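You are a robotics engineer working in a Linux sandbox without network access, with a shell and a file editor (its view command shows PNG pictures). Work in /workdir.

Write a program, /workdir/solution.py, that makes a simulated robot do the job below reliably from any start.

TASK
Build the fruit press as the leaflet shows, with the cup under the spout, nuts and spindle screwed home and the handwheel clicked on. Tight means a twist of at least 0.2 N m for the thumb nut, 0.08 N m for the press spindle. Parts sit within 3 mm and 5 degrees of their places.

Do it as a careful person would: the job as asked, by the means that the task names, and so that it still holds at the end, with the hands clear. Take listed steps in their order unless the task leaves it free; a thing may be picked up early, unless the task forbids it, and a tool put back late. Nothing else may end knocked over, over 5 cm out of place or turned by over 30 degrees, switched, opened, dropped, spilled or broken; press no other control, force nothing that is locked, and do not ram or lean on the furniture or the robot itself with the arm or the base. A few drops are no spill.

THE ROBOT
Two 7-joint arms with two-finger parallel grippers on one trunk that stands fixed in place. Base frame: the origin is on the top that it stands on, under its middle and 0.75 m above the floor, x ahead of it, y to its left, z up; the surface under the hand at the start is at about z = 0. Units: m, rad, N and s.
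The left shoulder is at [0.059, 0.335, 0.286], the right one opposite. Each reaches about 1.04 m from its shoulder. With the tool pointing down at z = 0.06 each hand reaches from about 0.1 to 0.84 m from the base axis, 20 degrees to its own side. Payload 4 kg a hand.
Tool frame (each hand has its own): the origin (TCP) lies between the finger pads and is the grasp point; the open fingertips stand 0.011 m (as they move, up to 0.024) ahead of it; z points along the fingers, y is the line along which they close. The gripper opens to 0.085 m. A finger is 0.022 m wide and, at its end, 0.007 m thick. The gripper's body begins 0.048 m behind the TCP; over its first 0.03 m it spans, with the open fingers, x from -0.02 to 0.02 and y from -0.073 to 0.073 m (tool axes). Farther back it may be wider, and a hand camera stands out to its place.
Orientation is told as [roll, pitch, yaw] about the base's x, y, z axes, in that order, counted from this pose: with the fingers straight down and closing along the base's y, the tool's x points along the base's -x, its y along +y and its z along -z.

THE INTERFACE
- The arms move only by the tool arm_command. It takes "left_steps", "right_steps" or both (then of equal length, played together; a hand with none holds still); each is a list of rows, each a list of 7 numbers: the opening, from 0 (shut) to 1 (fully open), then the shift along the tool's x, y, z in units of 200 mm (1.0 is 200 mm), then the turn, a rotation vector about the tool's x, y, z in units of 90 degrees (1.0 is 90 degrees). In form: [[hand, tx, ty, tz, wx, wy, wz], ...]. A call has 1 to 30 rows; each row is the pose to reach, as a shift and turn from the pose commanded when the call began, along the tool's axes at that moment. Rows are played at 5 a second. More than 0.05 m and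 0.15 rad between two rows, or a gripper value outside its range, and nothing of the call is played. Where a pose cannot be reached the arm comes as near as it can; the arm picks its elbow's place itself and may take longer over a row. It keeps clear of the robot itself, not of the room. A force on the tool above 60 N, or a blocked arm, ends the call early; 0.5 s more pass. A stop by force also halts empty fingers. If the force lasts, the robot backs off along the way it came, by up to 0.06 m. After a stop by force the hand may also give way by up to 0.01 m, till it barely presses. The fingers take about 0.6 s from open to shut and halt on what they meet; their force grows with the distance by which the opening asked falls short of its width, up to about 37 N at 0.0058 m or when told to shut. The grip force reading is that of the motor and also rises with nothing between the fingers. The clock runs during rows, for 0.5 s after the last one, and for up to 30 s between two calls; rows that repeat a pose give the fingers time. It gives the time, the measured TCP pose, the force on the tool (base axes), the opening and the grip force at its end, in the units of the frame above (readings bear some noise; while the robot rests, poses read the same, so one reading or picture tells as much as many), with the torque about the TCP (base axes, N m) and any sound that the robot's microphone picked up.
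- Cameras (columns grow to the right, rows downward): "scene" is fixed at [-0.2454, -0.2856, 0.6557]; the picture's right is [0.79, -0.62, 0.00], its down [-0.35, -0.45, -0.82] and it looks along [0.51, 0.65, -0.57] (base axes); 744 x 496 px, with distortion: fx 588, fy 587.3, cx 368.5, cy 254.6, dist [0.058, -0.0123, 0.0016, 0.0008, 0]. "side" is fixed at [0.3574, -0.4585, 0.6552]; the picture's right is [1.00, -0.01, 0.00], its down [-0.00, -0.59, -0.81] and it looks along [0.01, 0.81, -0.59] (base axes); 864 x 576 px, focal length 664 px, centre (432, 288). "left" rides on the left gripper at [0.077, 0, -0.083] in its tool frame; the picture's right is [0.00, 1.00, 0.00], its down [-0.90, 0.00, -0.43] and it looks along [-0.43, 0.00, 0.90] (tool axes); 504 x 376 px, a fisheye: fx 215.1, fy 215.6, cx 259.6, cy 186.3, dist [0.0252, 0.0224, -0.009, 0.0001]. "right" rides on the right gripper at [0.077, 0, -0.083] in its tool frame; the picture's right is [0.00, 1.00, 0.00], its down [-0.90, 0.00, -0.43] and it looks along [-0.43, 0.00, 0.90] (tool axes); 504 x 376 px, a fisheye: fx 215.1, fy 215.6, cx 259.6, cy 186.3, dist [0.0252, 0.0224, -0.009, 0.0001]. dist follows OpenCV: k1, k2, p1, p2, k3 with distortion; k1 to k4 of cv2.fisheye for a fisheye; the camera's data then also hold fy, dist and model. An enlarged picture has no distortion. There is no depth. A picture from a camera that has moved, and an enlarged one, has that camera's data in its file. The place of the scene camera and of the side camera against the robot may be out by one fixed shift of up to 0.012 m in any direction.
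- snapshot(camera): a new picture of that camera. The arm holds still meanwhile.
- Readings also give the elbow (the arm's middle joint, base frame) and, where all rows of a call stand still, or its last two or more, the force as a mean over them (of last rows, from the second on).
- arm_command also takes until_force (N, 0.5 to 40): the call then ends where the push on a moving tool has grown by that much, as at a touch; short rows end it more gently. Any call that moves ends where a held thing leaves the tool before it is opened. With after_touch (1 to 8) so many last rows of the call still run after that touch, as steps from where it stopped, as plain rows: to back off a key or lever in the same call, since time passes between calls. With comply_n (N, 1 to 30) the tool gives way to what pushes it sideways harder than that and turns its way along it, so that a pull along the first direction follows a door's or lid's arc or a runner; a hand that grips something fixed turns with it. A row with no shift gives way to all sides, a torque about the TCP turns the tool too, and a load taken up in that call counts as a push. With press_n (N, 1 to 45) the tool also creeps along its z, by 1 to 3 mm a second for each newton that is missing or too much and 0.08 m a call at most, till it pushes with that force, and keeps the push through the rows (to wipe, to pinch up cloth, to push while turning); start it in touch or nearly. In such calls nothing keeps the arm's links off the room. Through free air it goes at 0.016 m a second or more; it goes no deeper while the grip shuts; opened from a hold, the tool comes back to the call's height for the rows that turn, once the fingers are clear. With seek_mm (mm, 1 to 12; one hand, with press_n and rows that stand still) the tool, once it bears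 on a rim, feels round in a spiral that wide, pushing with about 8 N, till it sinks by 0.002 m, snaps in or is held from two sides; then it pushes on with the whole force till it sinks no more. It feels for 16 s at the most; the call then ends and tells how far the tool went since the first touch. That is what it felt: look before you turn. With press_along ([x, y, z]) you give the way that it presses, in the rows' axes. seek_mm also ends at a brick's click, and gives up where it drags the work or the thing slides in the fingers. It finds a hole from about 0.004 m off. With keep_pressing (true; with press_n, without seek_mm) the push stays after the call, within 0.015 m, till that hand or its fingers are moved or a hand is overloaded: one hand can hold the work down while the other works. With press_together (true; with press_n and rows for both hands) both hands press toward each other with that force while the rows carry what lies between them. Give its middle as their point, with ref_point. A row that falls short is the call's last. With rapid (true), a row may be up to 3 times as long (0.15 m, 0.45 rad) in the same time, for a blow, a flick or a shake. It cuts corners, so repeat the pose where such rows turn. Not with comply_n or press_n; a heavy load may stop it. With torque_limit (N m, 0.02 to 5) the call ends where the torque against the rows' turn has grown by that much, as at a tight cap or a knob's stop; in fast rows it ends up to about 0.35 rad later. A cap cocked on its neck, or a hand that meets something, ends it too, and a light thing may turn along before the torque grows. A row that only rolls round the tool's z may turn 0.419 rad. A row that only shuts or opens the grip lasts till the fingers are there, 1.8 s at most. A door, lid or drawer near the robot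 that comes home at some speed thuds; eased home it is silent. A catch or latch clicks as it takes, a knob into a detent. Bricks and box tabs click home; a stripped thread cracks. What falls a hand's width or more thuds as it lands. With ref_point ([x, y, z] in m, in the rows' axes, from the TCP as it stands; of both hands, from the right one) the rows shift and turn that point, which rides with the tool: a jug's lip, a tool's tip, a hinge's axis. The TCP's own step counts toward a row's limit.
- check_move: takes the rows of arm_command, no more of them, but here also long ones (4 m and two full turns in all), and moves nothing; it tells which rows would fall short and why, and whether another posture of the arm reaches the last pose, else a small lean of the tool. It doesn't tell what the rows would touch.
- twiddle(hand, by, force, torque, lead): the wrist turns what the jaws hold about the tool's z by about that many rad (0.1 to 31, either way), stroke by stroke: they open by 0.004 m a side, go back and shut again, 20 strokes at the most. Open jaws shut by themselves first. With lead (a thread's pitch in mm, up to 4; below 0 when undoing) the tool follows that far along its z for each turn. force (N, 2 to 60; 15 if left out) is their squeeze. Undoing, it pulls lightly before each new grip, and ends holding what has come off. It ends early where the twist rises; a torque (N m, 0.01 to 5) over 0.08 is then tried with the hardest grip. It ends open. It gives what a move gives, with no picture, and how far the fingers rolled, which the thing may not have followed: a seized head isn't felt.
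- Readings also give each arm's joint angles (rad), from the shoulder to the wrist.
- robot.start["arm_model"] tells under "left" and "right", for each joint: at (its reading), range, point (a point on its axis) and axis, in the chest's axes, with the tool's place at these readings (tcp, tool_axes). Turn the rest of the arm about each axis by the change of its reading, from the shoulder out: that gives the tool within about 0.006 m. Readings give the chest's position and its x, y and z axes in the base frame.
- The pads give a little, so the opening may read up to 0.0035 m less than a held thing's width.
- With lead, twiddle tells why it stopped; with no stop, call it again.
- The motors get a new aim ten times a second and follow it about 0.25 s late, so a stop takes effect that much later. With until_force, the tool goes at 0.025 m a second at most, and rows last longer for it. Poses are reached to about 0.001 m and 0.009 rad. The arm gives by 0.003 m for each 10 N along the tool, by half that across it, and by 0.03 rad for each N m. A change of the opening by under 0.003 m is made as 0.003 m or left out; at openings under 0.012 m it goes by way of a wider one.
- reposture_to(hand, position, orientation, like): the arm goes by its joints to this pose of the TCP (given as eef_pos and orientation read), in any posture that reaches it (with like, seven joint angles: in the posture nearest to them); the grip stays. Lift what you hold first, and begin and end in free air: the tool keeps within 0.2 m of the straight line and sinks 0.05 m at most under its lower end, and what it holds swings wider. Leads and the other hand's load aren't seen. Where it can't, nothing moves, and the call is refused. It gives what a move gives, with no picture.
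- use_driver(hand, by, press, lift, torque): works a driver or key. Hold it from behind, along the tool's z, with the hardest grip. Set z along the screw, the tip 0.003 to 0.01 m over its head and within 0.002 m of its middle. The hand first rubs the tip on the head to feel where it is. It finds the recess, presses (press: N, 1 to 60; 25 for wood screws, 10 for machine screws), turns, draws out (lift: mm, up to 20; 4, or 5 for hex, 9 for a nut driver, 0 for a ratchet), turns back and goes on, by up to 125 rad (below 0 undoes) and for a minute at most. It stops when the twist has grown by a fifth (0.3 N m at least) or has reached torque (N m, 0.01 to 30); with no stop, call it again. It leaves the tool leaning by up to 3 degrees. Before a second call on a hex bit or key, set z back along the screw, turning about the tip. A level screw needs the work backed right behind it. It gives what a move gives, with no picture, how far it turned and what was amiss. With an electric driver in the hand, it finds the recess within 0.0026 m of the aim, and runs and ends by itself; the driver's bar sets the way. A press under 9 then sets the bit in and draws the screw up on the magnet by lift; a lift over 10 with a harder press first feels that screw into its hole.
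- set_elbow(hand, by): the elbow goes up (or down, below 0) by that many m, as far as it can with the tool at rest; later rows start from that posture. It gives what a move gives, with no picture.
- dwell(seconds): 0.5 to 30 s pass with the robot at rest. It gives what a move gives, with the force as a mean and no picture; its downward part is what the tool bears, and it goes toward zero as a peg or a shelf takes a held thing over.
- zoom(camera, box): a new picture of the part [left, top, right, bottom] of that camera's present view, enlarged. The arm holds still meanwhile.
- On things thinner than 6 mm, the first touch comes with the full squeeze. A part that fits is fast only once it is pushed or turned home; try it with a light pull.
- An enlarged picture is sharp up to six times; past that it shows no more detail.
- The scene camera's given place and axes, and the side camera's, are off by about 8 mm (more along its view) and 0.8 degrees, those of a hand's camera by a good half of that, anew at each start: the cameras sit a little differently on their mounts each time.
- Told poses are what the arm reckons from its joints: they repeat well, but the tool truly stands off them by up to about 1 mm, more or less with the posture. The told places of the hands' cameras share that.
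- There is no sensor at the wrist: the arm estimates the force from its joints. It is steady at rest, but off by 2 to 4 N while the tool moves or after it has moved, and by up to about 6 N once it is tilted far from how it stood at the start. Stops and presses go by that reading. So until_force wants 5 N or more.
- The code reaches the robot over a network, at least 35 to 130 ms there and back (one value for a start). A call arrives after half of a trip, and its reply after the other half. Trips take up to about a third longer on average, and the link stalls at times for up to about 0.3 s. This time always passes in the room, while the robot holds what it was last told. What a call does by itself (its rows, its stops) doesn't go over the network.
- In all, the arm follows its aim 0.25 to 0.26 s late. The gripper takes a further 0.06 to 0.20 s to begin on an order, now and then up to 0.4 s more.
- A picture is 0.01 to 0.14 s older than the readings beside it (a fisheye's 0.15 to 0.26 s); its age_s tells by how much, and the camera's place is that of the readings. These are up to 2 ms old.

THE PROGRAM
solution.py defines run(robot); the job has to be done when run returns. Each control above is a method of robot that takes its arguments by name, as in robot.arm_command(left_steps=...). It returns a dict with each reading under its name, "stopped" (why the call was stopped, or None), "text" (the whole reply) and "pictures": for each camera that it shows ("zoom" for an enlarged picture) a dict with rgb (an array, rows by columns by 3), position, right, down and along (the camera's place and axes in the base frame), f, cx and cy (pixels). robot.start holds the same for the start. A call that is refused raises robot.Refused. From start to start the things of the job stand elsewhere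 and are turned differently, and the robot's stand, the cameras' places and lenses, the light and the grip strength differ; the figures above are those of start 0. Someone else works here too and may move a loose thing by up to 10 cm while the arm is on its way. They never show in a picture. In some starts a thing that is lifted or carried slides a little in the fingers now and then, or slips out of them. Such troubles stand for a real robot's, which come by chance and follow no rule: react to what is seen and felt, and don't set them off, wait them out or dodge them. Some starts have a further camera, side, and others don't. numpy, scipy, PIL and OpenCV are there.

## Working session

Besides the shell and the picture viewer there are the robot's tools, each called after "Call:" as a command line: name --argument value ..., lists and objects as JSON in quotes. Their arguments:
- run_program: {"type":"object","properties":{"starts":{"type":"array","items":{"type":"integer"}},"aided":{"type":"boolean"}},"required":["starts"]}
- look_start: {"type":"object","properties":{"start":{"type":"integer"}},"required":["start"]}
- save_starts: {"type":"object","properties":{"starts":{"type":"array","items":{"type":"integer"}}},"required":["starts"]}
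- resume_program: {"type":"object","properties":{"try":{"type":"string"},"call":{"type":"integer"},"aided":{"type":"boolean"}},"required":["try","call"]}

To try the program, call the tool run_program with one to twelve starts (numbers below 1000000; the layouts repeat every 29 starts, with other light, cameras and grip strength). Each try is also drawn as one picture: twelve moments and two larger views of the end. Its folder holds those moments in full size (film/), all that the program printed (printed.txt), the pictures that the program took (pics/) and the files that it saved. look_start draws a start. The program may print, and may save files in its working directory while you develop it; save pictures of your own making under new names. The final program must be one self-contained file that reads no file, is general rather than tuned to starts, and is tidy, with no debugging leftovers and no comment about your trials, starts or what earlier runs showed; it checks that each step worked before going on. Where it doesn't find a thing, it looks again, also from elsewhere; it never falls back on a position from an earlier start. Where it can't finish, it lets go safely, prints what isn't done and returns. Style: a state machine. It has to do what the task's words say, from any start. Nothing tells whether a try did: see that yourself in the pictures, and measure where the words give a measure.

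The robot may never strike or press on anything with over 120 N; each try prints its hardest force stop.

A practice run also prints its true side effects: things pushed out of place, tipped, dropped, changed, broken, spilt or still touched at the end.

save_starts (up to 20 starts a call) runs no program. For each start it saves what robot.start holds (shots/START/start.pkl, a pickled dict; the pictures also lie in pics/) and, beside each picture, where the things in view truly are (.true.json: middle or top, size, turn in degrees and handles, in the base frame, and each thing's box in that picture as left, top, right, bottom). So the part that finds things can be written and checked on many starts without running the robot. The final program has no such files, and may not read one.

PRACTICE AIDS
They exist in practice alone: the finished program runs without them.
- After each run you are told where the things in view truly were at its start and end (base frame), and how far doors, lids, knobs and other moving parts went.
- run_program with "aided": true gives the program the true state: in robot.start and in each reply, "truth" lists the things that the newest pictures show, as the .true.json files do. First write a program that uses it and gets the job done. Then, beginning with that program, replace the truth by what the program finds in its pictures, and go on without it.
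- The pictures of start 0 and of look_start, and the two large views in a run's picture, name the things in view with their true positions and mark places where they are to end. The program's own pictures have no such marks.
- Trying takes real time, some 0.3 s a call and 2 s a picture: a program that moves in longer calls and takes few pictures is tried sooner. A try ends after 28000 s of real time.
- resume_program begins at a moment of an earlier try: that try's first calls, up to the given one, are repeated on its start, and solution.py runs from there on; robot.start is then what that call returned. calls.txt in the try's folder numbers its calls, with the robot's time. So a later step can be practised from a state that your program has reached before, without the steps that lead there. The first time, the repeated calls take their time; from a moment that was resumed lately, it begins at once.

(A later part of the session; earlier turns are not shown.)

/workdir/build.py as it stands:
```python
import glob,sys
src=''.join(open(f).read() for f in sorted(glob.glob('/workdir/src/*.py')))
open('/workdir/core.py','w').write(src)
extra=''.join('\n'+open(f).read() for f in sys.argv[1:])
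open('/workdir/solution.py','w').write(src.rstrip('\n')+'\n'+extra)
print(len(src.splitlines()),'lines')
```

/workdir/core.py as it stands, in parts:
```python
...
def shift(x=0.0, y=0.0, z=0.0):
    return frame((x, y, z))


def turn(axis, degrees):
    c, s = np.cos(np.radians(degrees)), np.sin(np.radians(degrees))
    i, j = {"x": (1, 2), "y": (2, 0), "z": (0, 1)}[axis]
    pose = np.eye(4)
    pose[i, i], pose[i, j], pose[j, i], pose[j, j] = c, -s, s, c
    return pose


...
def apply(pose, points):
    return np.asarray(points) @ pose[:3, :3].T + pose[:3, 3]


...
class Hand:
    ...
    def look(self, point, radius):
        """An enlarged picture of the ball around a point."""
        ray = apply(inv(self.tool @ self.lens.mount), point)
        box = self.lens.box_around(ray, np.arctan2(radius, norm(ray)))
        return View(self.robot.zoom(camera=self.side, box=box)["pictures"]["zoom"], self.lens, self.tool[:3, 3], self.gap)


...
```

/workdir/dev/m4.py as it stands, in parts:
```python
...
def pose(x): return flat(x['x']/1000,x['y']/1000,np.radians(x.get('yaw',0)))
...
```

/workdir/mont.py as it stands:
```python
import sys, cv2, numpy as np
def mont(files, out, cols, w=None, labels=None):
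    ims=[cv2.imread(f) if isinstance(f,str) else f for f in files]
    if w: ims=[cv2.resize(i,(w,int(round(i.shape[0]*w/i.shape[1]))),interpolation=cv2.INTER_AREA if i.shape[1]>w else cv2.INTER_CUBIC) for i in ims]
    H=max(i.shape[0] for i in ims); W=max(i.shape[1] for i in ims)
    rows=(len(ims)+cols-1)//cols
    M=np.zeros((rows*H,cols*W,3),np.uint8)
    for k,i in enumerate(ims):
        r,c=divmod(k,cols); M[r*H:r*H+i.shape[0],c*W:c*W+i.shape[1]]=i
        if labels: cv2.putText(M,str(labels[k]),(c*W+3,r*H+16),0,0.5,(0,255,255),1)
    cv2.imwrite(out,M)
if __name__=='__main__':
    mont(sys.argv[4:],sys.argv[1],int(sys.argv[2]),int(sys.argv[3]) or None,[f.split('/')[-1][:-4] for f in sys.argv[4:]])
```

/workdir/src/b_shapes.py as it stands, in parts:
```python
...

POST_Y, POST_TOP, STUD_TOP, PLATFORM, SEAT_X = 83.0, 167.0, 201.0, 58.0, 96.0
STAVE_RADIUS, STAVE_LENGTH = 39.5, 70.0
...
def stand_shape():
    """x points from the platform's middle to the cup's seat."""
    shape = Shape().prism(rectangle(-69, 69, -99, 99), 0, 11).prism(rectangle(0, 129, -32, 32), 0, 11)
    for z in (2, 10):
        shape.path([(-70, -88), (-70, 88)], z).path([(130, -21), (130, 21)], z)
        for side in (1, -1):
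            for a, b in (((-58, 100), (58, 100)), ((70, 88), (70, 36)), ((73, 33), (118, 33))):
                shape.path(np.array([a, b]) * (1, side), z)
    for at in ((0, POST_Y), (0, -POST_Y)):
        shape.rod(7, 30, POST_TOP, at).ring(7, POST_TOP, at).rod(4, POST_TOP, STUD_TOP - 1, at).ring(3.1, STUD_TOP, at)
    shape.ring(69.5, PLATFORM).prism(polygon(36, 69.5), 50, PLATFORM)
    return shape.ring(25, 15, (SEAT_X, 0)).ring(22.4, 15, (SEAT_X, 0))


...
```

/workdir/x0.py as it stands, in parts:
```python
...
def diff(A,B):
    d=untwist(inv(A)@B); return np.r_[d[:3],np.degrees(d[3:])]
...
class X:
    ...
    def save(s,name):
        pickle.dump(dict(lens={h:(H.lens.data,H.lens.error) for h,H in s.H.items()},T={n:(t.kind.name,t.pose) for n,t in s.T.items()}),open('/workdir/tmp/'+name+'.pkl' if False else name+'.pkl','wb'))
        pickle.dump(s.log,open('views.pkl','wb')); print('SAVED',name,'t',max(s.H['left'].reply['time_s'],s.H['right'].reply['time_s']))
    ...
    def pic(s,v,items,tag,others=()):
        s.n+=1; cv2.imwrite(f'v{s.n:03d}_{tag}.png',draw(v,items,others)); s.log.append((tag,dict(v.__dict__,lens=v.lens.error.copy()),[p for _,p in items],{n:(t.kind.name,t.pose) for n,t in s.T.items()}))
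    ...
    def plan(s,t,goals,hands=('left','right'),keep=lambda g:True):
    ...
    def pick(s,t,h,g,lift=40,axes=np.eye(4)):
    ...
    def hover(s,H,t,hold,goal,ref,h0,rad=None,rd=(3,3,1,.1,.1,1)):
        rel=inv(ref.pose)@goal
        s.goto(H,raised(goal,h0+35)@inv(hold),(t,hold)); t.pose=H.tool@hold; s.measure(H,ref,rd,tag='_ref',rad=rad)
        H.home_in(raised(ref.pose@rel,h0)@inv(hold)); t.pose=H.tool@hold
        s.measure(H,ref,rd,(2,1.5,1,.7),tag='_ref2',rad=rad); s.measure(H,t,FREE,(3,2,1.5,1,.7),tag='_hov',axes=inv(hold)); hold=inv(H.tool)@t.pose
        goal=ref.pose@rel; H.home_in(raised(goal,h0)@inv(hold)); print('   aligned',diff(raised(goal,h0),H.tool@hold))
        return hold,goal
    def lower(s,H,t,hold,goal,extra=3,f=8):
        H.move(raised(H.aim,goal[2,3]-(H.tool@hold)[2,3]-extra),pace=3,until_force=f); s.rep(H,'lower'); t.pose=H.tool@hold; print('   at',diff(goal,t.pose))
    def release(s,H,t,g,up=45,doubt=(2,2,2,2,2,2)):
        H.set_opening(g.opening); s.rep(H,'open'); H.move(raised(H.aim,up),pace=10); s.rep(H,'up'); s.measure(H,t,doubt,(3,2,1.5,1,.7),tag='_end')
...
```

Call:
resume_program --try "010_start5" --call 82 --aided true

```text
start 5: the program crashed; ended at 488 s after 221 calls; force stops 0; side effects: none; picture: runs/012_start5/film.png
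truly, at the start (base frame, m): press stand middle [0.407, 0.072, 0.101], turned -87.0 degrees; juice cup middle [0.194, 0.294, 0.02], turned -131.0 degrees; juice pan middle [0.447, 0.364, 0.012], turned 140.0 degrees; oak stave middle [0.262, -0.158, 0.047], turned -95.0 degrees; oak stave middle [0.256, -0.23, 0.047], turned -95.0 degrees; oak stave middle [0.302, -0.162, 0.047], turned -95.0 degrees; oak stave middle [0.296, -0.233, 0.047], turned -95.0 degrees; oak stave middle [0.342, -0.165, 0.047], turned -95.0 degrees; oak stave middle [0.336, -0.237, 0.047], turned -95.0 degrees; basket hoop middle [0.158, 0.15, 0.008], turned -81.0 degrees; press plunger middle [0.447, -0.131, 0.039], turned -91.0 degrees; press yoke middle [0.154, -0.106, 0.01], turned -109.0 degrees; thumb nut middle [0.164, 0.04, 0.008], turned -141.0 degrees; thumb nut middle [0.269, 0.036, 0.008], turned 114.0 degrees; press spindle middle [0.493, -0.244, 0.014], turned -35.0 degrees; handwheel middle [0.56, -0.362, 0.009], turned 116.0 degrees
truly, at the end (base frame, m): press stand middle [0.407, 0.072, 0.101], turned -87.0 degrees; juice cup middle [0.342, 0.068, 0.033], turned -68.0 degrees; juice pan middle [0.425, 0.073, 0.072], turned -87.0 degrees; oak stave middle [0.439, 0.039, 0.099], turned 3.0 degrees; oak stave middle [0.402, 0.092, 0.099], turned 62.0 degrees; oak stave middle [0.436, 0.114, 0.099], turned -177.0 degrees; oak stave middle [0.474, 0.055, 0.099], turned -118.0 degrees; oak stave middle [0.405, 0.052, 0.099], turned -58.0 degrees; oak stave middle [0.497, -0.048, 0.018], turned 139.0 degrees; basket hoop middle [0.158, 0.15, 0.008], turned -81.0 degrees; press plunger middle [0.447, -0.131, 0.039], turned -91.0 degrees; press yoke middle [0.154, -0.106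, 0.01], turned -109.0 degrees; thumb nut middle [0.164, 0.04, 0.008], turned -141.0 degrees; thumb nut middle [0.269, 0.036, 0.008], turned 114.0 degrees; press spindle middle [0.493, -0.244, 0.014], turned -35.0 degrees; handwheel middle [0.56, -0.362, 0.009], turned 116.0 degrees
up stop  F [-1.7  0.7 -1.1] gap 22.0 aim-err [ 0.26  0.33 -0.3  -0.12  0.12  0.09] z 182.6 {} | 
  measure stave _end d [-0.09  0.18 -0.06  0.28 -0.05 -0.95] -> [474.73  56.05  63.63  -0.01   0.06  62.4 ] sc 0.95
[ 0.1  -0.43 -0.67  0.06  0.08 -0.87]
SAVED s3_4 t 461.3
plan stave left cost 4.5 pitch 0 w 8 room 29.0 9.0 1.1s
  travel left 100 1 plan 0.1s dq 0.01
  measure stave _far d [-0.09 -1.4  -0.04 -0.01  0.   -0.04] -> [ 337.09 -237.06   11.96   -0.01    0.     84.96] sc 1.00
  measure stave _near d [ 0.17  0.08 -0.07 -0.    0.    0.37] -> [ 337.02 -236.89   11.89   -0.01    0.     85.33] sc 0.99
   down stop  F [-0.8 -0.3  0.9] gap 22.0 aim-err [ 0.03  0.12  0.22  0.09 -0.07  0.04] z 87.0 {} | 
   shut stop  F [-0.9 -0.2  1.1] gap 8.0 aim-err [ 0.03  0.12  0.22  0.09 -0.07  0.04] z 87.0 {} | 
   lift stop  F [-0.3  0.5 -0.7] gap 8.0 aim-err [ 0.15  0.41 -0.08  0.09 -0.07  0.04] z 167.3 {} | 
  measure stave _held d [ 0.14  0.53  0.02 -0.02  0.32  0.14] -> [ 336.21 -236.81   92.21   -0.03    0.32   85.46] sc 0.83
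   in hand [0.23 0.28 0.88 0.08 0.43 0.38]
   SWING STOP stopped (left hand): the held thing left the tool; the commanded pose is now the measured one
SAVED end t 488.2
Traceback (most recent call last):
  File "solution.py", line 968, in run
    hold,goal=s.hover(H,t,hold,goal,P,22,rad=(apply(goal,(0,0,10)),55),rd=(2,2,1,.2,.2,1)); s.lower(H,t,hold,goal); s.release(H,t,g); print(diff(goal,t.pose)); s.save(f's3_{k}')
              ~~~~~~~^^^^^^^^^^^^^^^^^^^^^^^^^^^^^^^^^^^^^^^^^^^^^^^^^^^^^^^^^^^^^^^^^^^^^
  File "solution.py", line 947, in hover
    s.goto(H,raised(goal,h0+35)@inv(hold),(t,hold)); t.pose=H.tool@hold; s.measure(H,ref,rd,tag='_ref',rad=rad)
    ~~~~~~^^^^^^^^^^^^^^^^^^^^^^^^^^^^^^^^^^^^^^^^^
  File "solution.py", line 889, in goto
    sp=s.space([load[0]] if load else []); r=sp.reach(H.side,tool,hand_skin(H.gap)); s.travel(H,r[0],load,sp)
                                                                                     ~~~~~~~~^^^^^^^^^^^^^^^^
  File "solution.py", line 885, in travel
    if st: print('   SWING STOP',st); raise RuntimeError(st)
                                      ^^^^^^^^^^^^^^^^^^^^^^
RuntimeError: stopped (left hand): the held thing left the tool; the commanded pose is now the measured one
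```

```bash
cd /workdir && grep -v -e _far -e travel -e ' up ' -e ' open ' -e SAVED runs/012_start5/printed.txt | cut -c1-190 | sed 's/stopped in row//; s/the force on the tool changed by as muc//; s/  */ /g' | head -86; ls runs/012_start5 | tr '\n' ' '
```

```text
plan pan left cost 0.0 pitch 0 w 3.5 room 29.0 12.0 1.8s
 measure pan _near d [-0.21 0.26 -0.02 -0. -0.02 0. ] -> [439.75 355.89 0.27 -0.01 -0.03 50.2 ] sc 0.93
 down stop F [-0.8 -0.6 0.4] gap 8.4 aim-err [-0.12 -0.01 0.12 0.21 -0.12 0.11] z 35.5 {} | 
 shut stop F [-1.1 0.1 0.7] gap 2.8 aim-err [-0.18 -0.08 0.12 0.21 -0. 0.11] z 35.5 {} | 
 lift stop F [-1.7 -0.3 -2.7] gap 2.8 aim-err [ 0.14 0.3 0.22 -0.13 -0.12 0.11] z 75.4 {} | 
 measure pan _held d [-0.21 -0.3 -1.27 -0.13 0.66 -0.38] -> [439.65 354.92 38.54 -0.03 0.97 49.81] sc 0.96
 in hand [-0.64 -0.1 -1.39 -0.14 0.86 -0.27]
 measure stand _ref d [-2.45 -0.8 0.77 -0.05 0.01 0.39] -> [ 438.68 73.85 -0.93 0.05 -0. -176.25] sc 0.58
 measure stand _ref2 d [-0.65 -0.07 0.97 -0.05 0.02 -0.61] -> [ 439.32 73.96 0.04 -0. 0.02 -176.86] sc 0.71
 measure pan _hov d [-0.36 0.01 -0.24 0.01 0.41 0.19] -> [ 439.19 73.63 71.93 0.16 0.69 -176.09] sc 0.96
 aligned [-0.16 0.07 0.17 -0.12 -0.07 0.08]
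 lower stop 8 (left hand): h F [-0.9 -0.4 -2.6] gap 2.8 aim-err [ 0. -0. 0. -0. -0. -0.] z 95.9 {} | 
 at [-0.26 -0.05 2.27 -0.12 -0.07 -0.03]
 measure pan _end d [ 0.86 0.09 -0.19 0.08 0.12 0.08] -> [ 438.7 73.89 60.12 -0.05 0.06 -176.81] sc 0.92
[ 0.61 0.04 2.08 -0.05 0.04 0.05]
plan stave left cost 3.0 pitch 0 w 36 room 16.0 18.0 1.0s
 measure stave _near d [ 0.07 -0.38 -0.45 0. 0. -1.5 ] -> [ 263.86 -158.66 11.66 0. -0. -96.04] sc 0.80
 down stop F [-0.5 0.2 0. ] gap 47.9 aim-err [ 0.01 0.09 -0.45 -0. -0. 0.07] z 87.3 {} | 
 shut stop F [-0.9 0.1 0.6] gap 36.0 aim-err [-0.12 -0.2 -0.55 -0. -0. 0.07] z 87.4 {} | 
 lift stop F [-0.6 -1.2 -0.5] gap 36.0 aim-err [-0.2 0.01 -0.05 0.11 -0. 0.07] z 166.9 {} | 
 measure stave _held d [ 0.42 0.78 -0.54 0.22 -0.24 0.99] -> [ 264.67 -159.12 90.62 0.22 -0.35 -95.05] sc 1.00
 in hand [ 0.31 0.52 -1.54 0.22 -0.24 1.02]
 measure pan _ref d [-0.28 0.04 0.05 0.01 -0. -0.04] -> [ 438.99 73.86 60.17 -0.04 0.06 -176.85] sc 0.94
 measure pan _ref2 d [ 0.29 -0.16 0.07 0. 0. 0. ] -> [ 438.69 74. 60.24 -0.03 0.06 -176.85] sc 0.90
 measure stave _hov d [-0.24 -0.55 -2.27 -0.04 0.2 0.67] -> [441. 33.8 84.14 0.07 0.25 3.99] sc 0.81
 aligned [ 0.64 0.89 -0.08 0.13 -0.38 -0.08]
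 lower stop 10 (left hand): F [-0.9 0. 0.6] gap 36.0 aim-err [ 0. 0. 0. -0. -0. -0.] z 144.0 {} | 
 at [ 0.8 0.18 1.22 0.13 -0.38 -0.08]
 measure stave _end d [-0.42 -0.36 -0.67 0.26 0.7 -0.63] -> [441.25 34.41 64.76 0.43 0.26 2.45] sc 0.91
[ 0.39 -0.18 0.54 0.39 0.32 -0.7 ]
plan stave left cost 3.0 pitch 0 w 36 room 14.0 18.0 0.9s
 measure stave _near d [ 0.16 -0.41 -0.46 0. -0. 0.14] -> [ 303.87 -162.15 11.38 0. -0. -94.49] sc 0.93
 down stop F [-1.1 0.3 -0.2] gap 47.9 aim-err [ 0.25 -0.32 0.17 -0.01 0.12 -0.05] z 86.5 {} | 
 shut stop F [-1.3 0.8 0. ] gap 36.0 aim-err [ 0.26 -0.22 0.07 -0.13 0.12 -0.05] z 86.6 {} | 
 lift stop F [-0.5 -0.1 -0.7] gap 36.0 aim-err [-0.2 0.32 0.17 -0.01 0.12 -0.05] z 166.5 {} | 
 measure stave _held d [ 0.35 0.96 -1.13 -0.04 -0.22 -0.01] -> [ 305.29 -162.22 90.15 -0.04 -0.34 -94.5 ] sc 0.99
 in hand [ 0.21 1.57 -1.6 0.07 -0.34 -0.09]
 measure pan _ref d [-0.62 -0.29 0.05 0.01 0. -0.04] -> [ 439.28 74.33 60.29 -0.03 0.06 -176.89] sc 0.91
 measure pan _ref2 d [ 0.09 0.29 -0.12 0.01 0. 0.05] -> [ 439.21 74.04 60.17 -0.02 0.07 -176.84] sc 0.93
 measure stave _hov d [ 0.29 -0.22 0.45 0.09 -0.18 -0.16] -> [ 437.38 113.18 87.41 0.45 -0.01 -177.04] sc 0.96
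 aligned [ 0.14 0.6 -0.17 0.47 -0.19 -0.2 ]
 lower stop F [-1.4 -0.2 2.9] gap 36.0 aim-err [ 0.61 0.24 -1.54 -0.06 -0.25 -0. ] z 138.5 {} | 
 at [-0.04 -0. -1.57 0.47 -0.07 -0.2 ]
 measure stave _end d [-0.17 -0. -0.39 -0.11 0.11 0.02] -> [ 437.25 113.49 62.22 0.34 0.1 -177.03] sc 0.91
[-0.21 0. -1.96 0.36 0.04 -0.18]
plan stave left cost 1.5 pitch 0 w 8 room 29.0 11.0 1.1s
 measure stave _near d [ 0.03 0.02 -0.05 -0. 0. 0.28] -> [ 343.22 -165.45 11.87 -0.01 0. 85.46] sc 0.97
 down stop F [-1.1 0.4 0.7] gap 22.0 aim-err [ 0.37 0.12 -0.28 -0.02 -0. -0.05] z 88.3 {} | 
 shut stop F [-1. 0.3 1. ] gap 8.0 aim-err [ 0.46 0.01 -0.38 -0.02 -0. -0.05] z 88.4 {} | 
 lift stop F [-1. 0.1 -0.6] gap 8.0 aim-err [ 0.25 -0.18 -0.28 -0.02 -0. -0.05] z 168.3 {} | 
 measure stave _held d [ 0.29 0.02 0.59 -0.14 0.06 0.17] -> [ 343.43 -164.96 92.35 -0.15 0.06 85.63] sc 0.96
 in hand [ 0.55 -0.09 0.02 -0.15 0.06 0.03]
 measure pan _ref d [ 0.08 -0.24 -0.09 0.02 0.01 0.06] -> [ 439.12 74.28 60.07 -0.01 0.07 -176.78] sc 0.83
 measure pan _ref2 d [ 0.07 -0.11 0.26 0. -0. -0.05] -> [ 439.04 74.38 60.33 -0. 0.07 -176.83] sc 0.89
 measure stave _hov d [-0.02 0.3 0.02 0.2 0.36 0.39] -> [406.25 53.35 86.28 0.05 0.3 123.49] sc 0.93
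 aligned [-0.86 0.35 0.09 0.12 0.27 -0.2 ]
 lower stop 11 (left hand): F [0.4 0. 2. ] gap 8.0 aim-err [-0. 0. 0. 0. -0. 0.] z 140.1 {} | 
 at [-0.48 0.57 -0.11 0.12 0.27 -0.2 ]
 measure stave _end d [-0.29 0. -0.33 0.11 -0.21 -0.15] -> [405.91 51.81 63.85 0.16 0.09 122.83] sc 0.98
[-0.77 0.57 -0.44 0.22 0.06 -0.34]
plan stave left cost 10.5 pitch 0 w 8 room 8.0 9.0 1.0s
 measure stave _near d [ 0.58 0.28 -0.07 0. 0. 0.54] -> [ 257.28 -229.68 11.96 -0.01 0. 85.49] sc 0.96
 down stop F [-0.5 -0.4 1. ] gap 22.0 aim-err [ 0.14 -0.31 0.11 -0.14 -0.01 0.03] z 87.9 {} | 
 shut stop F [-0.5 -0.4 1. ] gap 8.0 aim-err [ 0.14 -0.31 0.11 -0.14 -0.01 0.03] z 87.9 {} | 
 lift stop F [-0.6 0.4 -0.6] gap 8.0 aim-err [-0.31 0.33 0.21 -0.14 -0.01 0.03] z 167.8 {} | 
 measure stave _held d [-1.05 0.01 -1.22 0.3 -0.42 0.19] -> [ 256.59 -230.22 90.64 0.29 -0.41 85.69] sc 0.88
 in hand [-0.84 0.37 -1.2 0.17 -0.58 0.32]
 measure pan _ref d [-0.13 0.26 0.04 -0.01 0. -0. ] -> [ 439.18 74.13 60.36 -0.01 0.07 -176.83] sc 0.91
 measure pan _ref2 d [-0.16 -0.1 0.14 0. -0. 0.01] -> [ 439.34 74.24 60.51 -0.01 0.07 -176.82] sc 0.92
 measure stave _hov d [ 0.18 -0.14 -0.32 -0.22 0.02 0.11] -> [ 403.83 91.6 85.83 -0.05 -0.05 -116.69] sc 0.95
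 aligned [-0.19 0.29 0.26 -0.1 -0.09 0.13]
 lower stop 10 (left hand): F [-1.1 -0.2 0.6] gap 8.0 aim-err [ 0. 0. 0. -0. 0. 0.] z 143.5 {} | 
 at [-0.46 -0.29 1.56 -0.1 -0.09 0.13]
 measure stave _end d [ 0.19 -0.18 0.01 0.17 0.44 -0.4 ] -> [ 403.78 92.51 66.04 0.12 0.39 -117.09] sc 0.95
[-0.27 -0.48 1.57 0.07 0.35 -0.27]
plan stave left cost 7.5 pitch 0 w 8 room 8.0 11.0 1.2s
 measure stave _near d [ 0.46 -0.12 -0.04 -0. 0. 0.38] -> [ 297.27 -233.03 11.97 -0.01 0. 85.36] sc 0.97
 down stop F [-1. 0. 1.] gap 22.0 aim-err [-0.42 -0.02 0.36 0.09 -0.02 0.06] z 87.9 {} | 
 shut stop F [-1. 0. 1.4] gap 8.0 aim-err [-0.32 -0.12 0.16 0.09 0.04 0.06] z 88.1 {} | 
 lift stop F [ 0.2 -0.2 -0.7] gap 8.0 aim-err [0.09 0.04 0.76 0.09 0.04 0.06] z 167.5 {} | 
 measure stave _held d [-0.22 0.19 -0.27 0.11 0.26 0.66] -> [ 296.86 -233.64 91.1 0.1 0.26 86.02] sc 0.95
 in hand [ 0.05 0.13 -0.44 -0.14 0.09 0.82]
 measure pan _ref d [0.3 0.32 0.02 0.01 0.01 0.05] -> [ 439.06 73.9 60.52 -0. 0.07 -176.76] sc 0.88
 measure pan _ref2 d [ 0.03 -0.03 -0.27 0.01 0. 0.03] -> [ 439.03 73.93 60.26 0.01 0.08 -176.73] sc 0.97
 measure stave _hov d [-0.24 0.21 0.19 0.14 0.47 0.14] -> [473.81 55.93 86.79 0.12 0.68 62.96] sc 0.96
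 aligned [ 0.11 -0.17 0.09 -0.22 0.02 0.08]
calls.txt end.pkl film film.png pics printed.txt s2.pkl s3_0.pkl s3_1.pkl s3_2.pkl s3_3.pkl s3_4.pkl solution.py v001_pan_far.png v002_pan_near.png v003_pan_held.png v004_stand_ref.png v005_stand_ref2.png v006_pan_hov.png v007_pan_end.png v008_stave_far.png v009_stave_near.png v010_stave_held.png v011_pan_ref.png v012_pan_ref2.png v013_stave_hov.png v014_stave_end.png v015_stave_far.png v016_stave_near.png v017_stave_held.png v018_pan_ref.png v019_pan_ref2.png v020_stave_hov.png v021_stave_end.png v022_stave_far.png v023_stave_near.png v024_stave_held.png v025_pan_ref.png v026_pan_ref2.png v027_stave_hov.png v028_stave_end.png v029_stave_far.png v030_stave_near.png v031_stave_held.png v032_pan_ref.png v033_pan_ref2.png v034_stave_hov.png v035_stave_end.png v036_stave_far.png v037_stave_near.png v038_stave_held.png v039_pan_ref.png v040_pan_ref2.png v041_stave_hov.png v042_stave_end.png v043_stave_far.png v044_stave_near.png v045_stave_held.png views.pkl 
```

View /workdir/runs/012_start5/film.png

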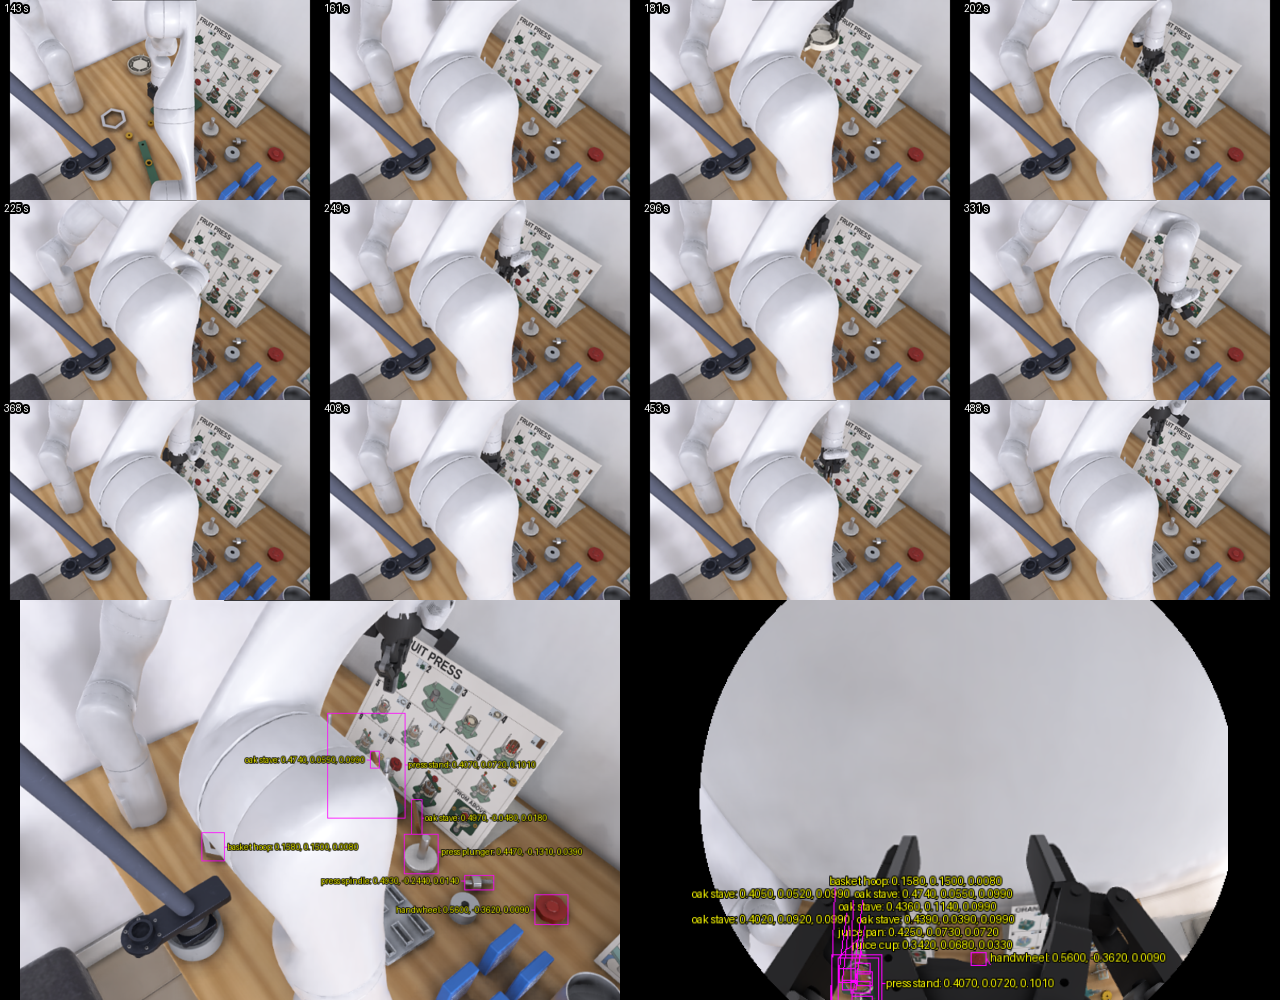

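```bash
cd /workdir && tail -22 runs/012_start5/calls.txt | tr '\n' ';'; sed -i 's/STUD_TOP, PLATFORM, SEAT_X = 83.0, 167.0, 201.0, 58.0, 96.0/STUD_TOP, PLATFORM, SEAT_X = 83.0, 167.0, 201.0, 60.0, 96.0/; s/shape.ring(69.5, PLATFORM).prism(polygon(36, 69.5), 50, PLATFORM)/shape.ring(69.5, PLATFORM - 2).prism(polygon(36, 69.5), 50, PLATFORM - 2)/' src/b_shapes.py
cat > x1.py <<'EOF'
def run(robot):
    s=X(robot,'/workdir/runs/012_start5/s3_4.pkl'); T=s.T
    try:
        S=T['stand']; P=T['pan']
        t=T['stave5']; goal=P.pose@turn('z',-150)@shift(STAVE_RADIUS,0,4)@turn('z',90)
        h,g,goal=s.plan(t,[goal],hands=('right',)); H,hold=s.pick(t,h,g,lift=80)
        hold,goal=s.hover(H,t,hold,goal,P,22,rad=(apply(goal,(0,0,10)),55),rd=(3,3,1,.2,.2,1)); s.lower(H,t,hold,goal); s.release(H,t,g); print(diff(goal,t.pose)); s.save(f's3_5')
        t=T['hoop']; goal=P.pose@shift(z=62)
        h,g,goal=s.plan(t,[goal]); H,hold=s.pick(t,h,g)
        for k,(d,b) in enumerate(((30,.1),)):
            s.pic(H.look(t.middle,70),[],'hoopheld')
        O=s.H['left' if h=='right' else 'right']
        hold,goal=s.hover(H,t,hold,goal,P,22,rad=(apply(goal,(0,0,-20)),80),rd=(3,3,1,.2,.2,1)); s.save('s4a')
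        s.lower(H,t,hold,goal,extra=8); s.pic(H.look(t.middle,70),[t.body],'hooplow'); s.release(H,t,g); print(diff(goal,t.pose)); s.save(f's4')
    finally: s.save('end')
EOF
python3 build.py x0.py x1.py
```

```text
282 457.6 s arm_command;283 459.4 s arm_command;284 461.3 s arm_command;285 461.4 s zoom;286 463.9 s arm_command;287 465.7 s arm_command;288 469.1 s reposture_to;289 470.3 s arm_command;290 470.4 s zoom;291 471.9 s arm_command;292 472.0 s zoom;293 473.3 s arm_command;294 474.5 s arm_command;295 475.7 s arm_command;296 476.9 s arm_command;297 478.0 s arm_command;298 480.0 s arm_command;299 481.8 s arm_command;300 484.6 s arm_command;301 484.7 s zoom;302 486.1 s arm_command;303 488.2 s reposture_to;839 lines
```

Call:
resume_program --try "012_start5" --call 284 --aided true

```text
start 5: the program ran to its end; ended at 566 s after 73 calls; force stops 0; side effects: none; picture: runs/013_start5/film.png
truly, at the start (base frame, m): press stand middle [0.407, 0.072, 0.101], turned -87.0 degrees; juice cup middle [0.194, 0.294, 0.02], turned -131.0 degrees; juice pan middle [0.447, 0.364, 0.012], turned 140.0 degrees; oak stave middle [0.262, -0.158, 0.047], turned -95.0 degrees; oak stave middle [0.256, -0.23, 0.047], turned -95.0 degrees; oak stave middle [0.302, -0.162, 0.047], turned -95.0 degrees; oak stave middle [0.296, -0.233, 0.047], turned -95.0 degrees; oak stave middle [0.342, -0.165, 0.047], turned -95.0 degrees; oak stave middle [0.336, -0.237, 0.047], turned -95.0 degrees; basket hoop middle [0.158, 0.15, 0.008], turned -81.0 degrees; press plunger middle [0.447, -0.131, 0.039], turned -91.0 degrees; press yoke middle [0.154, -0.106, 0.01], turned -109.0 degrees; thumb nut middle [0.164, 0.04, 0.008], turned -141.0 degrees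; thumb nut middle [0.269, 0.036, 0.008], turned 114.0 degrees; press spindle middle [0.493, -0.244, 0.014], turned -35.0 degrees; handwheel middle [0.56, -0.362, 0.009], turned 116.0 degrees
truly, at the end (base frame, m): press stand middle [0.407, 0.072, 0.101], turned -87.0 degrees; juice cup middle [0.342, 0.068, 0.033], turned -68.0 degrees; juice pan middle [0.424, 0.073, 0.072], turned -87.0 degrees; oak stave middle [0.343, -0.092, 0.004], turned -43.0 degrees; oak stave middle [0.407, 0.09, 0.1], turned 63.0 degrees; oak stave middle [0.435, 0.113, 0.099], turned -176.0 degrees; oak stave middle [0.472, 0.056, 0.099], turned -117.0 degrees; oak stave middle [0.403, 0.058, 0.102], turned -55.0 degrees; oak stave middle [0.47, 0.095, 0.099], turned 123.0 degrees; basket hoop middle [0.417, 0.075, 0.111], turned -81.0 degrees; press plunger middle [0.447, -0.131, 0.039], turned -91.0 degrees; press yoke middle [0.154, -0.106, 0.01], turned -109.0 degrees; thumb nut middle [0.164, 0.04, 0.008], turned -141.0 degrees; thumb nut middle [0.269, 0.036, 0.008], turned 114.0 degrees; press spindle middle [0.493, -0.244, 0.014], turned -35.0 degrees; handwheel middle [0.56, -0.362, 0.009], turned 116.0 degrees
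0.67  0.18 -0.7   0.11  0.39] -> [471.05  95.22  85.7   -0.8   -0.03 123.33] sc 0.95
   aligned [-0.22  0.24 -0.85  0.15 -0.32 -0.16]
   lower stop  F [-1.5  0.3  5.2] gap 8.0 aim-err [-0.08 -0.14 -1.98 -0.02 -0.02  0.05] z 138.5 {} | 
   at [ 0.13 -0.09 -0.75  0.15 -0.21 -0.16]
   open stop  F [-0.4 -2.   1.7] gap 22.0 aim-err [-0.12  0.06 -0.18 -0.02 -0.02  0.16] z 136.7 {} | 
   up stop  F [-0.1 -1.1 -0.3] gap 22.0 aim-err [-0.01 -0.11 -0.28 -0.02 -0.02  0.16] z 181.8 {} | 
  measure stave _end d [-0.23  0.63 -0.09  0.06 -0.17  0.13] -> [469.95  94.66  62.6    0.18  -0.31 122.93] sc 0.96
[-0.1   0.54 -0.84  0.21 -0.38 -0.03]
SAVED s3_5 t 517.0
plan hoop right cost 9.0 pitch 0 w 12 room 29.0 6.0 3.6s
  travel right 100 1 plan 0.1s dq 0.02
  measure hoop _far d [-1.03 -0.86 -1.42 -0.01 -0.01 -0.31] -> [157.12 148.99  -1.42  -0.01  -0.01   8.69] sc 0.98
  measure hoop _near d [ 0.21  0.01  0.03 -0.    0.01  0.  ] -> [157.33 149.03  -1.39  -0.01  -0.     8.69] sc 0.92
   down stop  F [ 0.3 -0.1  4.2] gap 24.8 aim-err [ 0.1   0.18  0.03  0.03 -0.06  0.21] z 33.7 {} | 
   shut stop  F [0.1 0.3 3.5] gap 11.9 aim-err [ 0.02  0.12 -0.07  0.03 -0.06  0.21] z 33.8 {} | 
   lift stop  F [ 0.4  0.1 -1.7] gap 11.9 aim-err [ 0.1   0.18  0.53  0.14 -0.06  0.21] z 73.2 {} | 
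  measure hoop _held d [-0.31  0.09 -0.23 -0.12  0.24 -0.04] -> [157.07 149.02  37.7   -0.07   0.14   8.65] sc 0.99
   in hand [ 0.15 -0.45 -0.42 -0.13  0.24  0.25]
  travel right 160 1 plan 0.2s dq 0.02
  measure pan _ref d [ 0.45  0.15  0.   -0.   -0.02 -0.15] -> [ 436.78   73.37   59.42    0.04    0.05 -177.18] sc 0.86
  measure pan _ref2 d [ 0.31  0.03 -0.78 -0.01 -0.02 -0.11] -> [ 436.47   73.32   58.64    0.03    0.03 -177.29] sc 0.86
  measure hoop _hov d [-0.7   1.17 -1.42  1.06  0.24 -0.64] -> [435.34  74.3  141.45   1.18   0.29   2.28] sc 0.21
   aligned [-0.67  0.14 -0.12  0.21 -0.14  0.09]
SAVED s4a t 559.4
   lower stop stopped in row 11 (right hand): the force on the tool changed by as mu F [1.4 0.1 2.1] gap 0.0 aim-err [ 0. -0.  0.  0. -0.  0.] z 156.5 {} | 
   at [ 0.47  0.9  -1.29  0.37 -0.3   0.09]
   open stop  F [ 1.6 -1.2  0.4] gap 24.1 aim-err [ 0.18 -0.26 -0.9   0.11  0.06 -0.  ] z 157.4 {} | 
   up stop  F [ 1.3 -1.5  1. ] gap 24.1 aim-err [-0.11  0.17  0.3   0.11  0.    0.  ] z 201.2 {} | 
  measure hoop _end d [-0.46  0.24 -0.34 -0.03  0.2   0.4 ] -> [436.4   74.48 119.01   0.31  -0.13   3.21] sc 0.23
[ 0.01  1.14 -1.63  0.34 -0.11  0.5 ]
SAVED s4 t 565.8
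SAVED end t 565.8
```

```bash
cd /workdir && python3 mont.py tmp/m.png 4 480 runs/013_start5/v0{06,07,10,11,12,13,14,15}*.png; tail -32 runs/013_start5/calls.txt | tr '\n' ';'
```

```text
326 529.1 s zoom;327 530.4 s arm_command;328 531.6 s arm_command;329 532.8 s arm_command;330 534.0 s arm_command;331 535.1 s arm_command;332 537.3 s arm_command;333 538.7 s arm_command;334 540.7 s arm_command;335 540.8 s zoom;336 541.0 s zoom;337 543.3 s arm_command;338 545.4 s reposture_to;339 546.5 s arm_command;340 546.6 s zoom;341 548.1 s arm_command;342 549.3 s arm_command;343 550.5 s arm_command;344 551.7 s arm_command;345 552.9 s arm_command;346 553.0 s zoom;347 553.2 s zoom;348 554.5 s arm_command;349 555.8 s arm_command;350 557.0 s arm_command;351 558.2 s arm_command;352 559.4 s arm_command;353 562.1 s arm_command;354 562.2 s zoom;355 563.8 s arm_command;356 565.8 s arm_command;357 565.9 s zoom;
```

View /workdir/tmp/m.png

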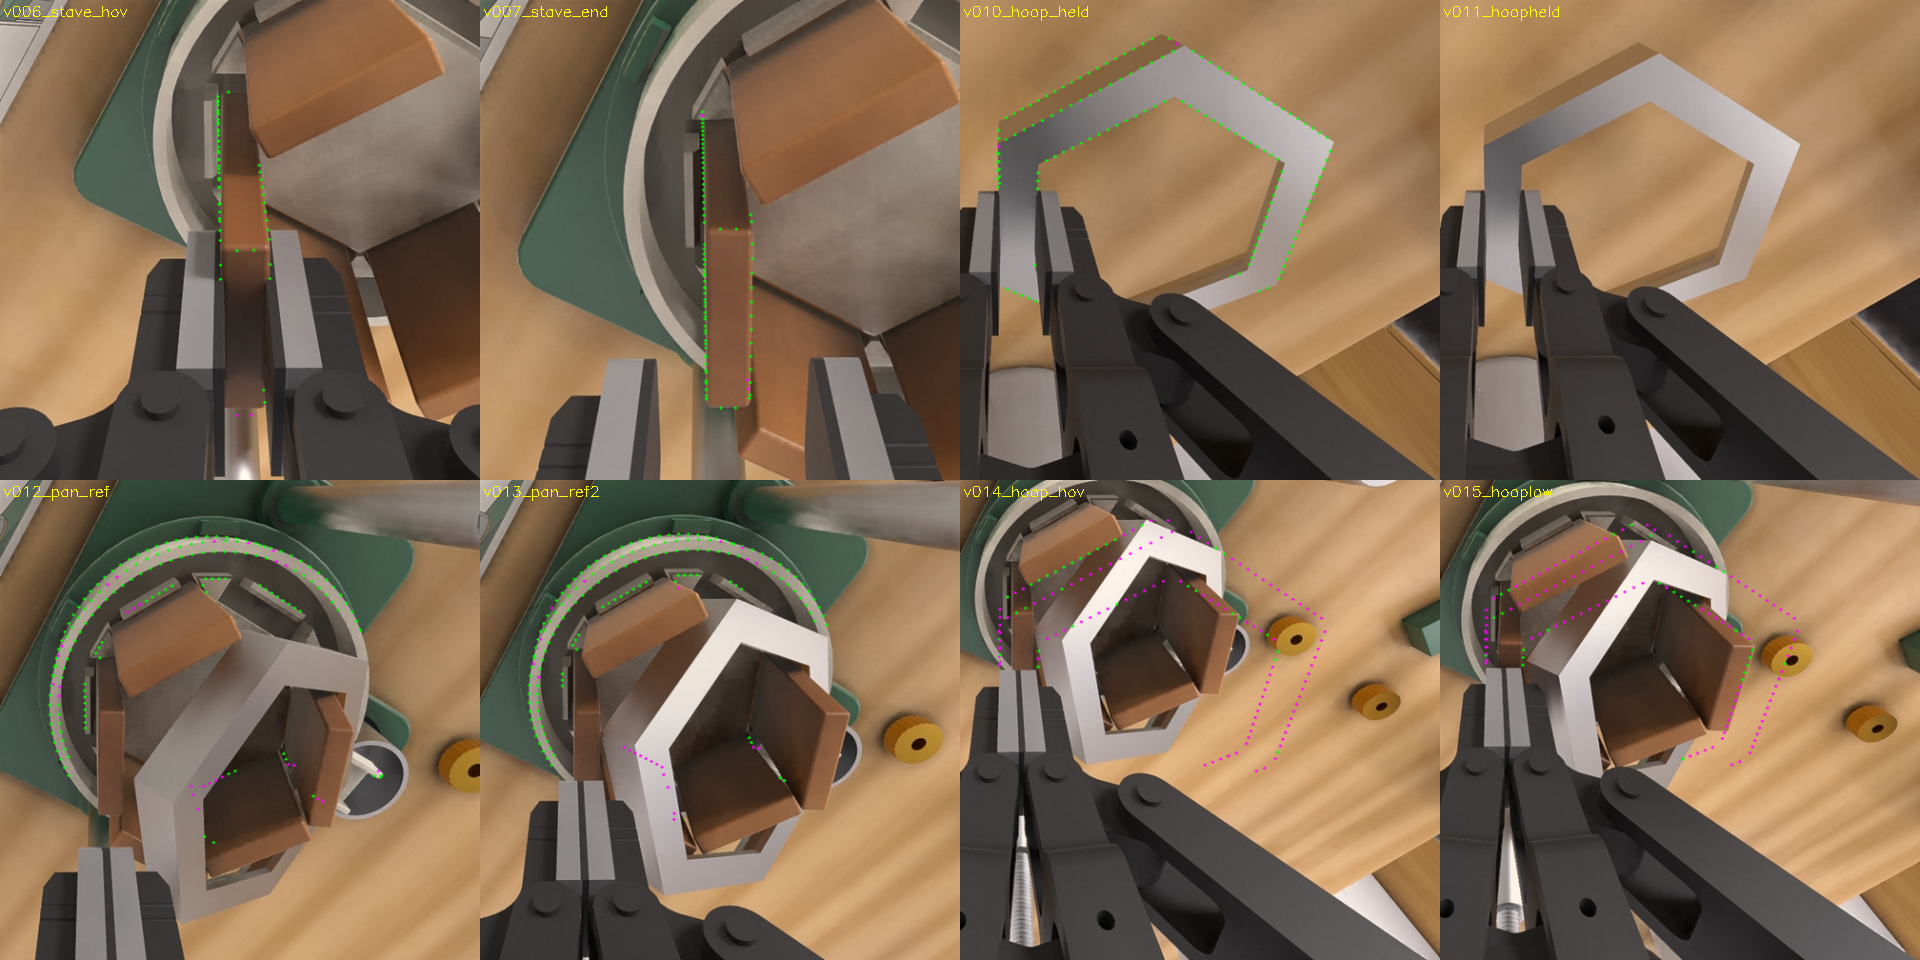

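```bash
cd /workdir && cat > solution.py <<'EOF'
import numpy as np, cv2
def run(robot):
    r=robot.start
    print(r['stopped'],r['time_s'],[(h,r[h+'_eef_pos'],r[h+'_finger_gap'],r[h+'_force']) for h in('left','right')], r['text'][:300])
    for cam in ('right','scene'):
        r=robot.snapshot(camera=cam)
        print([(t['name'][-5:],t['centre'],t['tilt']) for t in r['truth'] if 'stave' in t['name'] or 'hoop' in t['name']])
EOF
```

```text
(no output)
```

Call:
resume_program --try "013_start5" --call 338 --aided true

```text
start 5: the program ran to its end; ended at 546 s after 2 calls; force stops 0; side effects: fp hoop is still touched; picture: runs/014_start5/film.png
truly, at the start (base frame, m): press stand middle [0.407, 0.072, 0.101], turned -87.0 degrees; juice cup middle [0.194, 0.294, 0.02], turned -131.0 degrees; juice pan middle [0.447, 0.364, 0.012], turned 140.0 degrees; oak stave middle [0.262, -0.158, 0.047], turned -95.0 degrees; oak stave middle [0.256, -0.23, 0.047], turned -95.0 degrees; oak stave middle [0.302, -0.162, 0.047], turned -95.0 degrees; oak stave middle [0.296, -0.233, 0.047], turned -95.0 degrees; oak stave middle [0.342, -0.165, 0.047], turned -95.0 degrees; oak stave middle [0.336, -0.237, 0.047], turned -95.0 degrees; basket hoop middle [0.158, 0.15, 0.008], turned -81.0 degrees; press plunger middle [0.447, -0.131, 0.039], turned -91.0 degrees; press yoke middle [0.154, -0.106, 0.01], turned -109.0 degrees; thumb nut middle [0.164, 0.04, 0.008], turned -141.0 degrees; thumb nut middle [0.269, 0.036, 0.008], turned 114.0 degrees; press spindle middle [0.493, -0.244, 0.014], turned -35.0 degrees; handwheel middle [0.56, -0.362, 0.009], turned 116.0 degrees
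truly, at the end (base frame, m): press stand middle [0.407, 0.072, 0.101], turned -87.0 degrees; juice cup middle [0.342, 0.068, 0.033], turned -68.0 degrees; juice pan middle [0.425, 0.073, 0.072], turned -87.0 degrees; oak stave middle [0.343, -0.092, 0.004], turned -43.0 degrees; oak stave middle [0.403, 0.093, 0.099], turned 63.0 degrees; oak stave middle [0.436, 0.114, 0.099], turned -177.0 degrees; oak stave middle [0.473, 0.056, 0.099], turned -118.0 degrees; oak stave middle [0.405, 0.052, 0.099], turned -58.0 degrees; oak stave middle [0.472, 0.095, 0.099], turned 123.0 degrees; basket hoop middle [0.438, 0.074, 0.238], turned -87.0 degrees; press plunger middle [0.447, -0.131, 0.039], turned -91.0 degrees; press yoke middle [0.154, -0.106, 0.01], turned -109.0 degrees; thumb nut middle [0.164, 0.04, 0.008], turned -141.0 degrees; thumb nut middle [0.269, 0.036, 0.008], turned 114.0 degrees; press spindle middle [0.493, -0.244, 0.014], turned -35.0 degrees; handwheel middle [0.56, -0.362, 0.009], turned 116.0 degrees
None 546.0 [('left', [0.4589, 0.3298, 0.8847], 0.022, [0.8, -0.7, 0.0]), ('right', [0.4728, 0.0969, 0.2636], 0.0119, [-0.3, -0.7, -0.9])] time_s: 546.0
left_eef_pos: [0.4589, 0.3298, 0.8847]
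left_orientation: [0.014, 1.291, -3.129]
left_force: [0.8, -0.7, 0.0]
left_wrist_torque: [-0.1, 0.01, 0.22]
left_finger_gap: 0.022
left_finger_force: 0.0
left_joint angles: [0.014, -0.152, 0.016, 0.702, -0.003, 1.299, 0.0]
left_elbow: [-0.0031, 0.
[('stave', [0.343, -0.092, 0.004], 90), ('stave', [0.403, 0.093, 0.099], 0), ('stave', [0.436, 0.114, 0.099], 0), ('stave', [0.473, 0.056, 0.099], 0), ('stave', [0.405, 0.052, 0.099], 0), ('stave', [0.472, 0.095, 0.099], 0), (' hoop', [0.438, 0.074, 0.238], 0)]
[('stave', [0.343, -0.092, 0.004], 90), ('stave', [0.403, 0.093, 0.099], 0), ('stave', [0.436, 0.114, 0.099], 0), ('stave', [0.473, 0.056, 0.099], 0), ('stave', [0.405, 0.052, 0.099], 0), ('stave', [0.472, 0.095, 0.099], 0), (' hoop', [0.438, 0.074, 0.238], 0)]
```

```bash
cd /workdir && head -16 runs/013_start5/printed.txt | cut -c1-200; python3 mont.py tmp/m.png 4 480 runs/012_start5/v0{14,18,32,39}*.png runs/013_start5/v00{1,4,5}*.png  runs/013_start5/film/0[12]*; ls runs/013_start5/film; sed -n 284,322p runs/013_start5/calls.txt | tr '\n' ';'
```

```text
plan stave right cost 4.5 pitch 0 w 8 room 29.0 9.0 0.7s
  travel left 0 1 plan 0.3s dq 0.01
  travel right 0 1 plan 0.1s dq 0.06
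  measure stave _far d [-0.65 -1.63 -0.09 -0.   -0.    0.39] -> [ 334.14 -236.06   11.91   -0.     -0.    -94.61] sc 0.92
  measure stave _near d [-0.04  0.07 -0.1  -0.01  0.    0.2 ] -> [ 334.22 -236.02   11.81   -0.01   -0.    -94.42] sc 0.93
   down stop  F [ 0.7 -0.1  2. ] gap 21.7 aim-err [0.19 0.17 0.27 0.11 0.12 0.18] z 87.3 {} | 
   shut stop  F [ 0.5 -0.2  2.1] gap 8.0 aim-err [0.2  0.27 0.17 0.11 0.12 0.18] z 87.4 {} | 
   lift stop  F [ 0.1 -0.8 -1. ] gap 8.0 aim-err [-0.25 -0.3   0.07  0.05  0.12  0.18] z 167.5 {} | 
  measure stave _held d [ 1.44 -0.28 -0.39  0.14 -0.37 -0.36] -> [ 333.3  -237.85   91.52    0.18   -0.37  -94.78] sc 0.96
   in hand [ 1.42 -0.15 -0.01  0.01 -0.65 -0.3 ]
  travel right 0 1 plan 0.2s dq 0.02
  measure pan _ref d [ 1.74  0.53 -0.45  0.02 -0.   -0.23] -> [ 437.32   73.3    59.81    0.03    0.07 -176.96] sc 0.83
  measure pan _ref2 d [ 0.09 -0.24 -0.39  0.01 -0.01 -0.07] -> [ 437.22   73.54   59.42    0.04    0.06 -177.03] sc 0.90
  measure stave _hov d [-0.27 -0.67  0.18 -0.7   0.11  0.39] -> [471.05  95.22  85.7   -0.8   -0.03 123.33] sc 0.95
   aligned [-0.22  0.24 -0.85  0.15 -0.32 -0.16]
   lower stop  F [-1.5  0.3  5.2] gap 8.0 aim-err [-0.08 -0.14 -1.98 -0.02 -0.02  0.05] z 138.5 {} | 
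00_143s.png
01_161s.png
02_192s.png
03_213s.png
04_238s.png
05_280s.png
06_312s.png
07_367s.png
08_408s.png
09_455s.png
10_532s.png
11_566s.png
284 459.2 s arm_command;285 465.1 s reposture_to;286 466.2 s arm_command;287 467.8 s arm_command;288 470.8 s reposture_to;289 473.5 s reposture_to;290 474.6 s arm_command;291 474.8 s zoom;292 476.3 s arm_command;293 476.4 s zoom;294 477.7 s arm_command;295 478.9 s arm_command;296 480.1 s arm_command;297 481.3 s arm_command;298 482.5 s arm_command;299 484.5 s arm_command;300 486.1 s arm_command;301 488.9 s arm_command;302 488.9 s zoom;303 494.5 s reposture_to;304 499.5 s reposture_to;305 501.7 s arm_command;306 501.8 s zoom;307 503.3 s arm_command;308 504.5 s arm_command;309 504.6 s zoom;310 504.8 s zoom;311 506.1 s arm_command;312 507.3 s arm_command;313 508.5 s arm_command;314 509.6 s arm_command;315 510.9 s arm_command;316 513.6 s arm_command;317 515.0 s arm_command;318 517.0 s arm_command;319 517.1 s zoom;320 522.0 s arm_command;321 523.7 s arm_command;322 526.0 s reposture_to;
```

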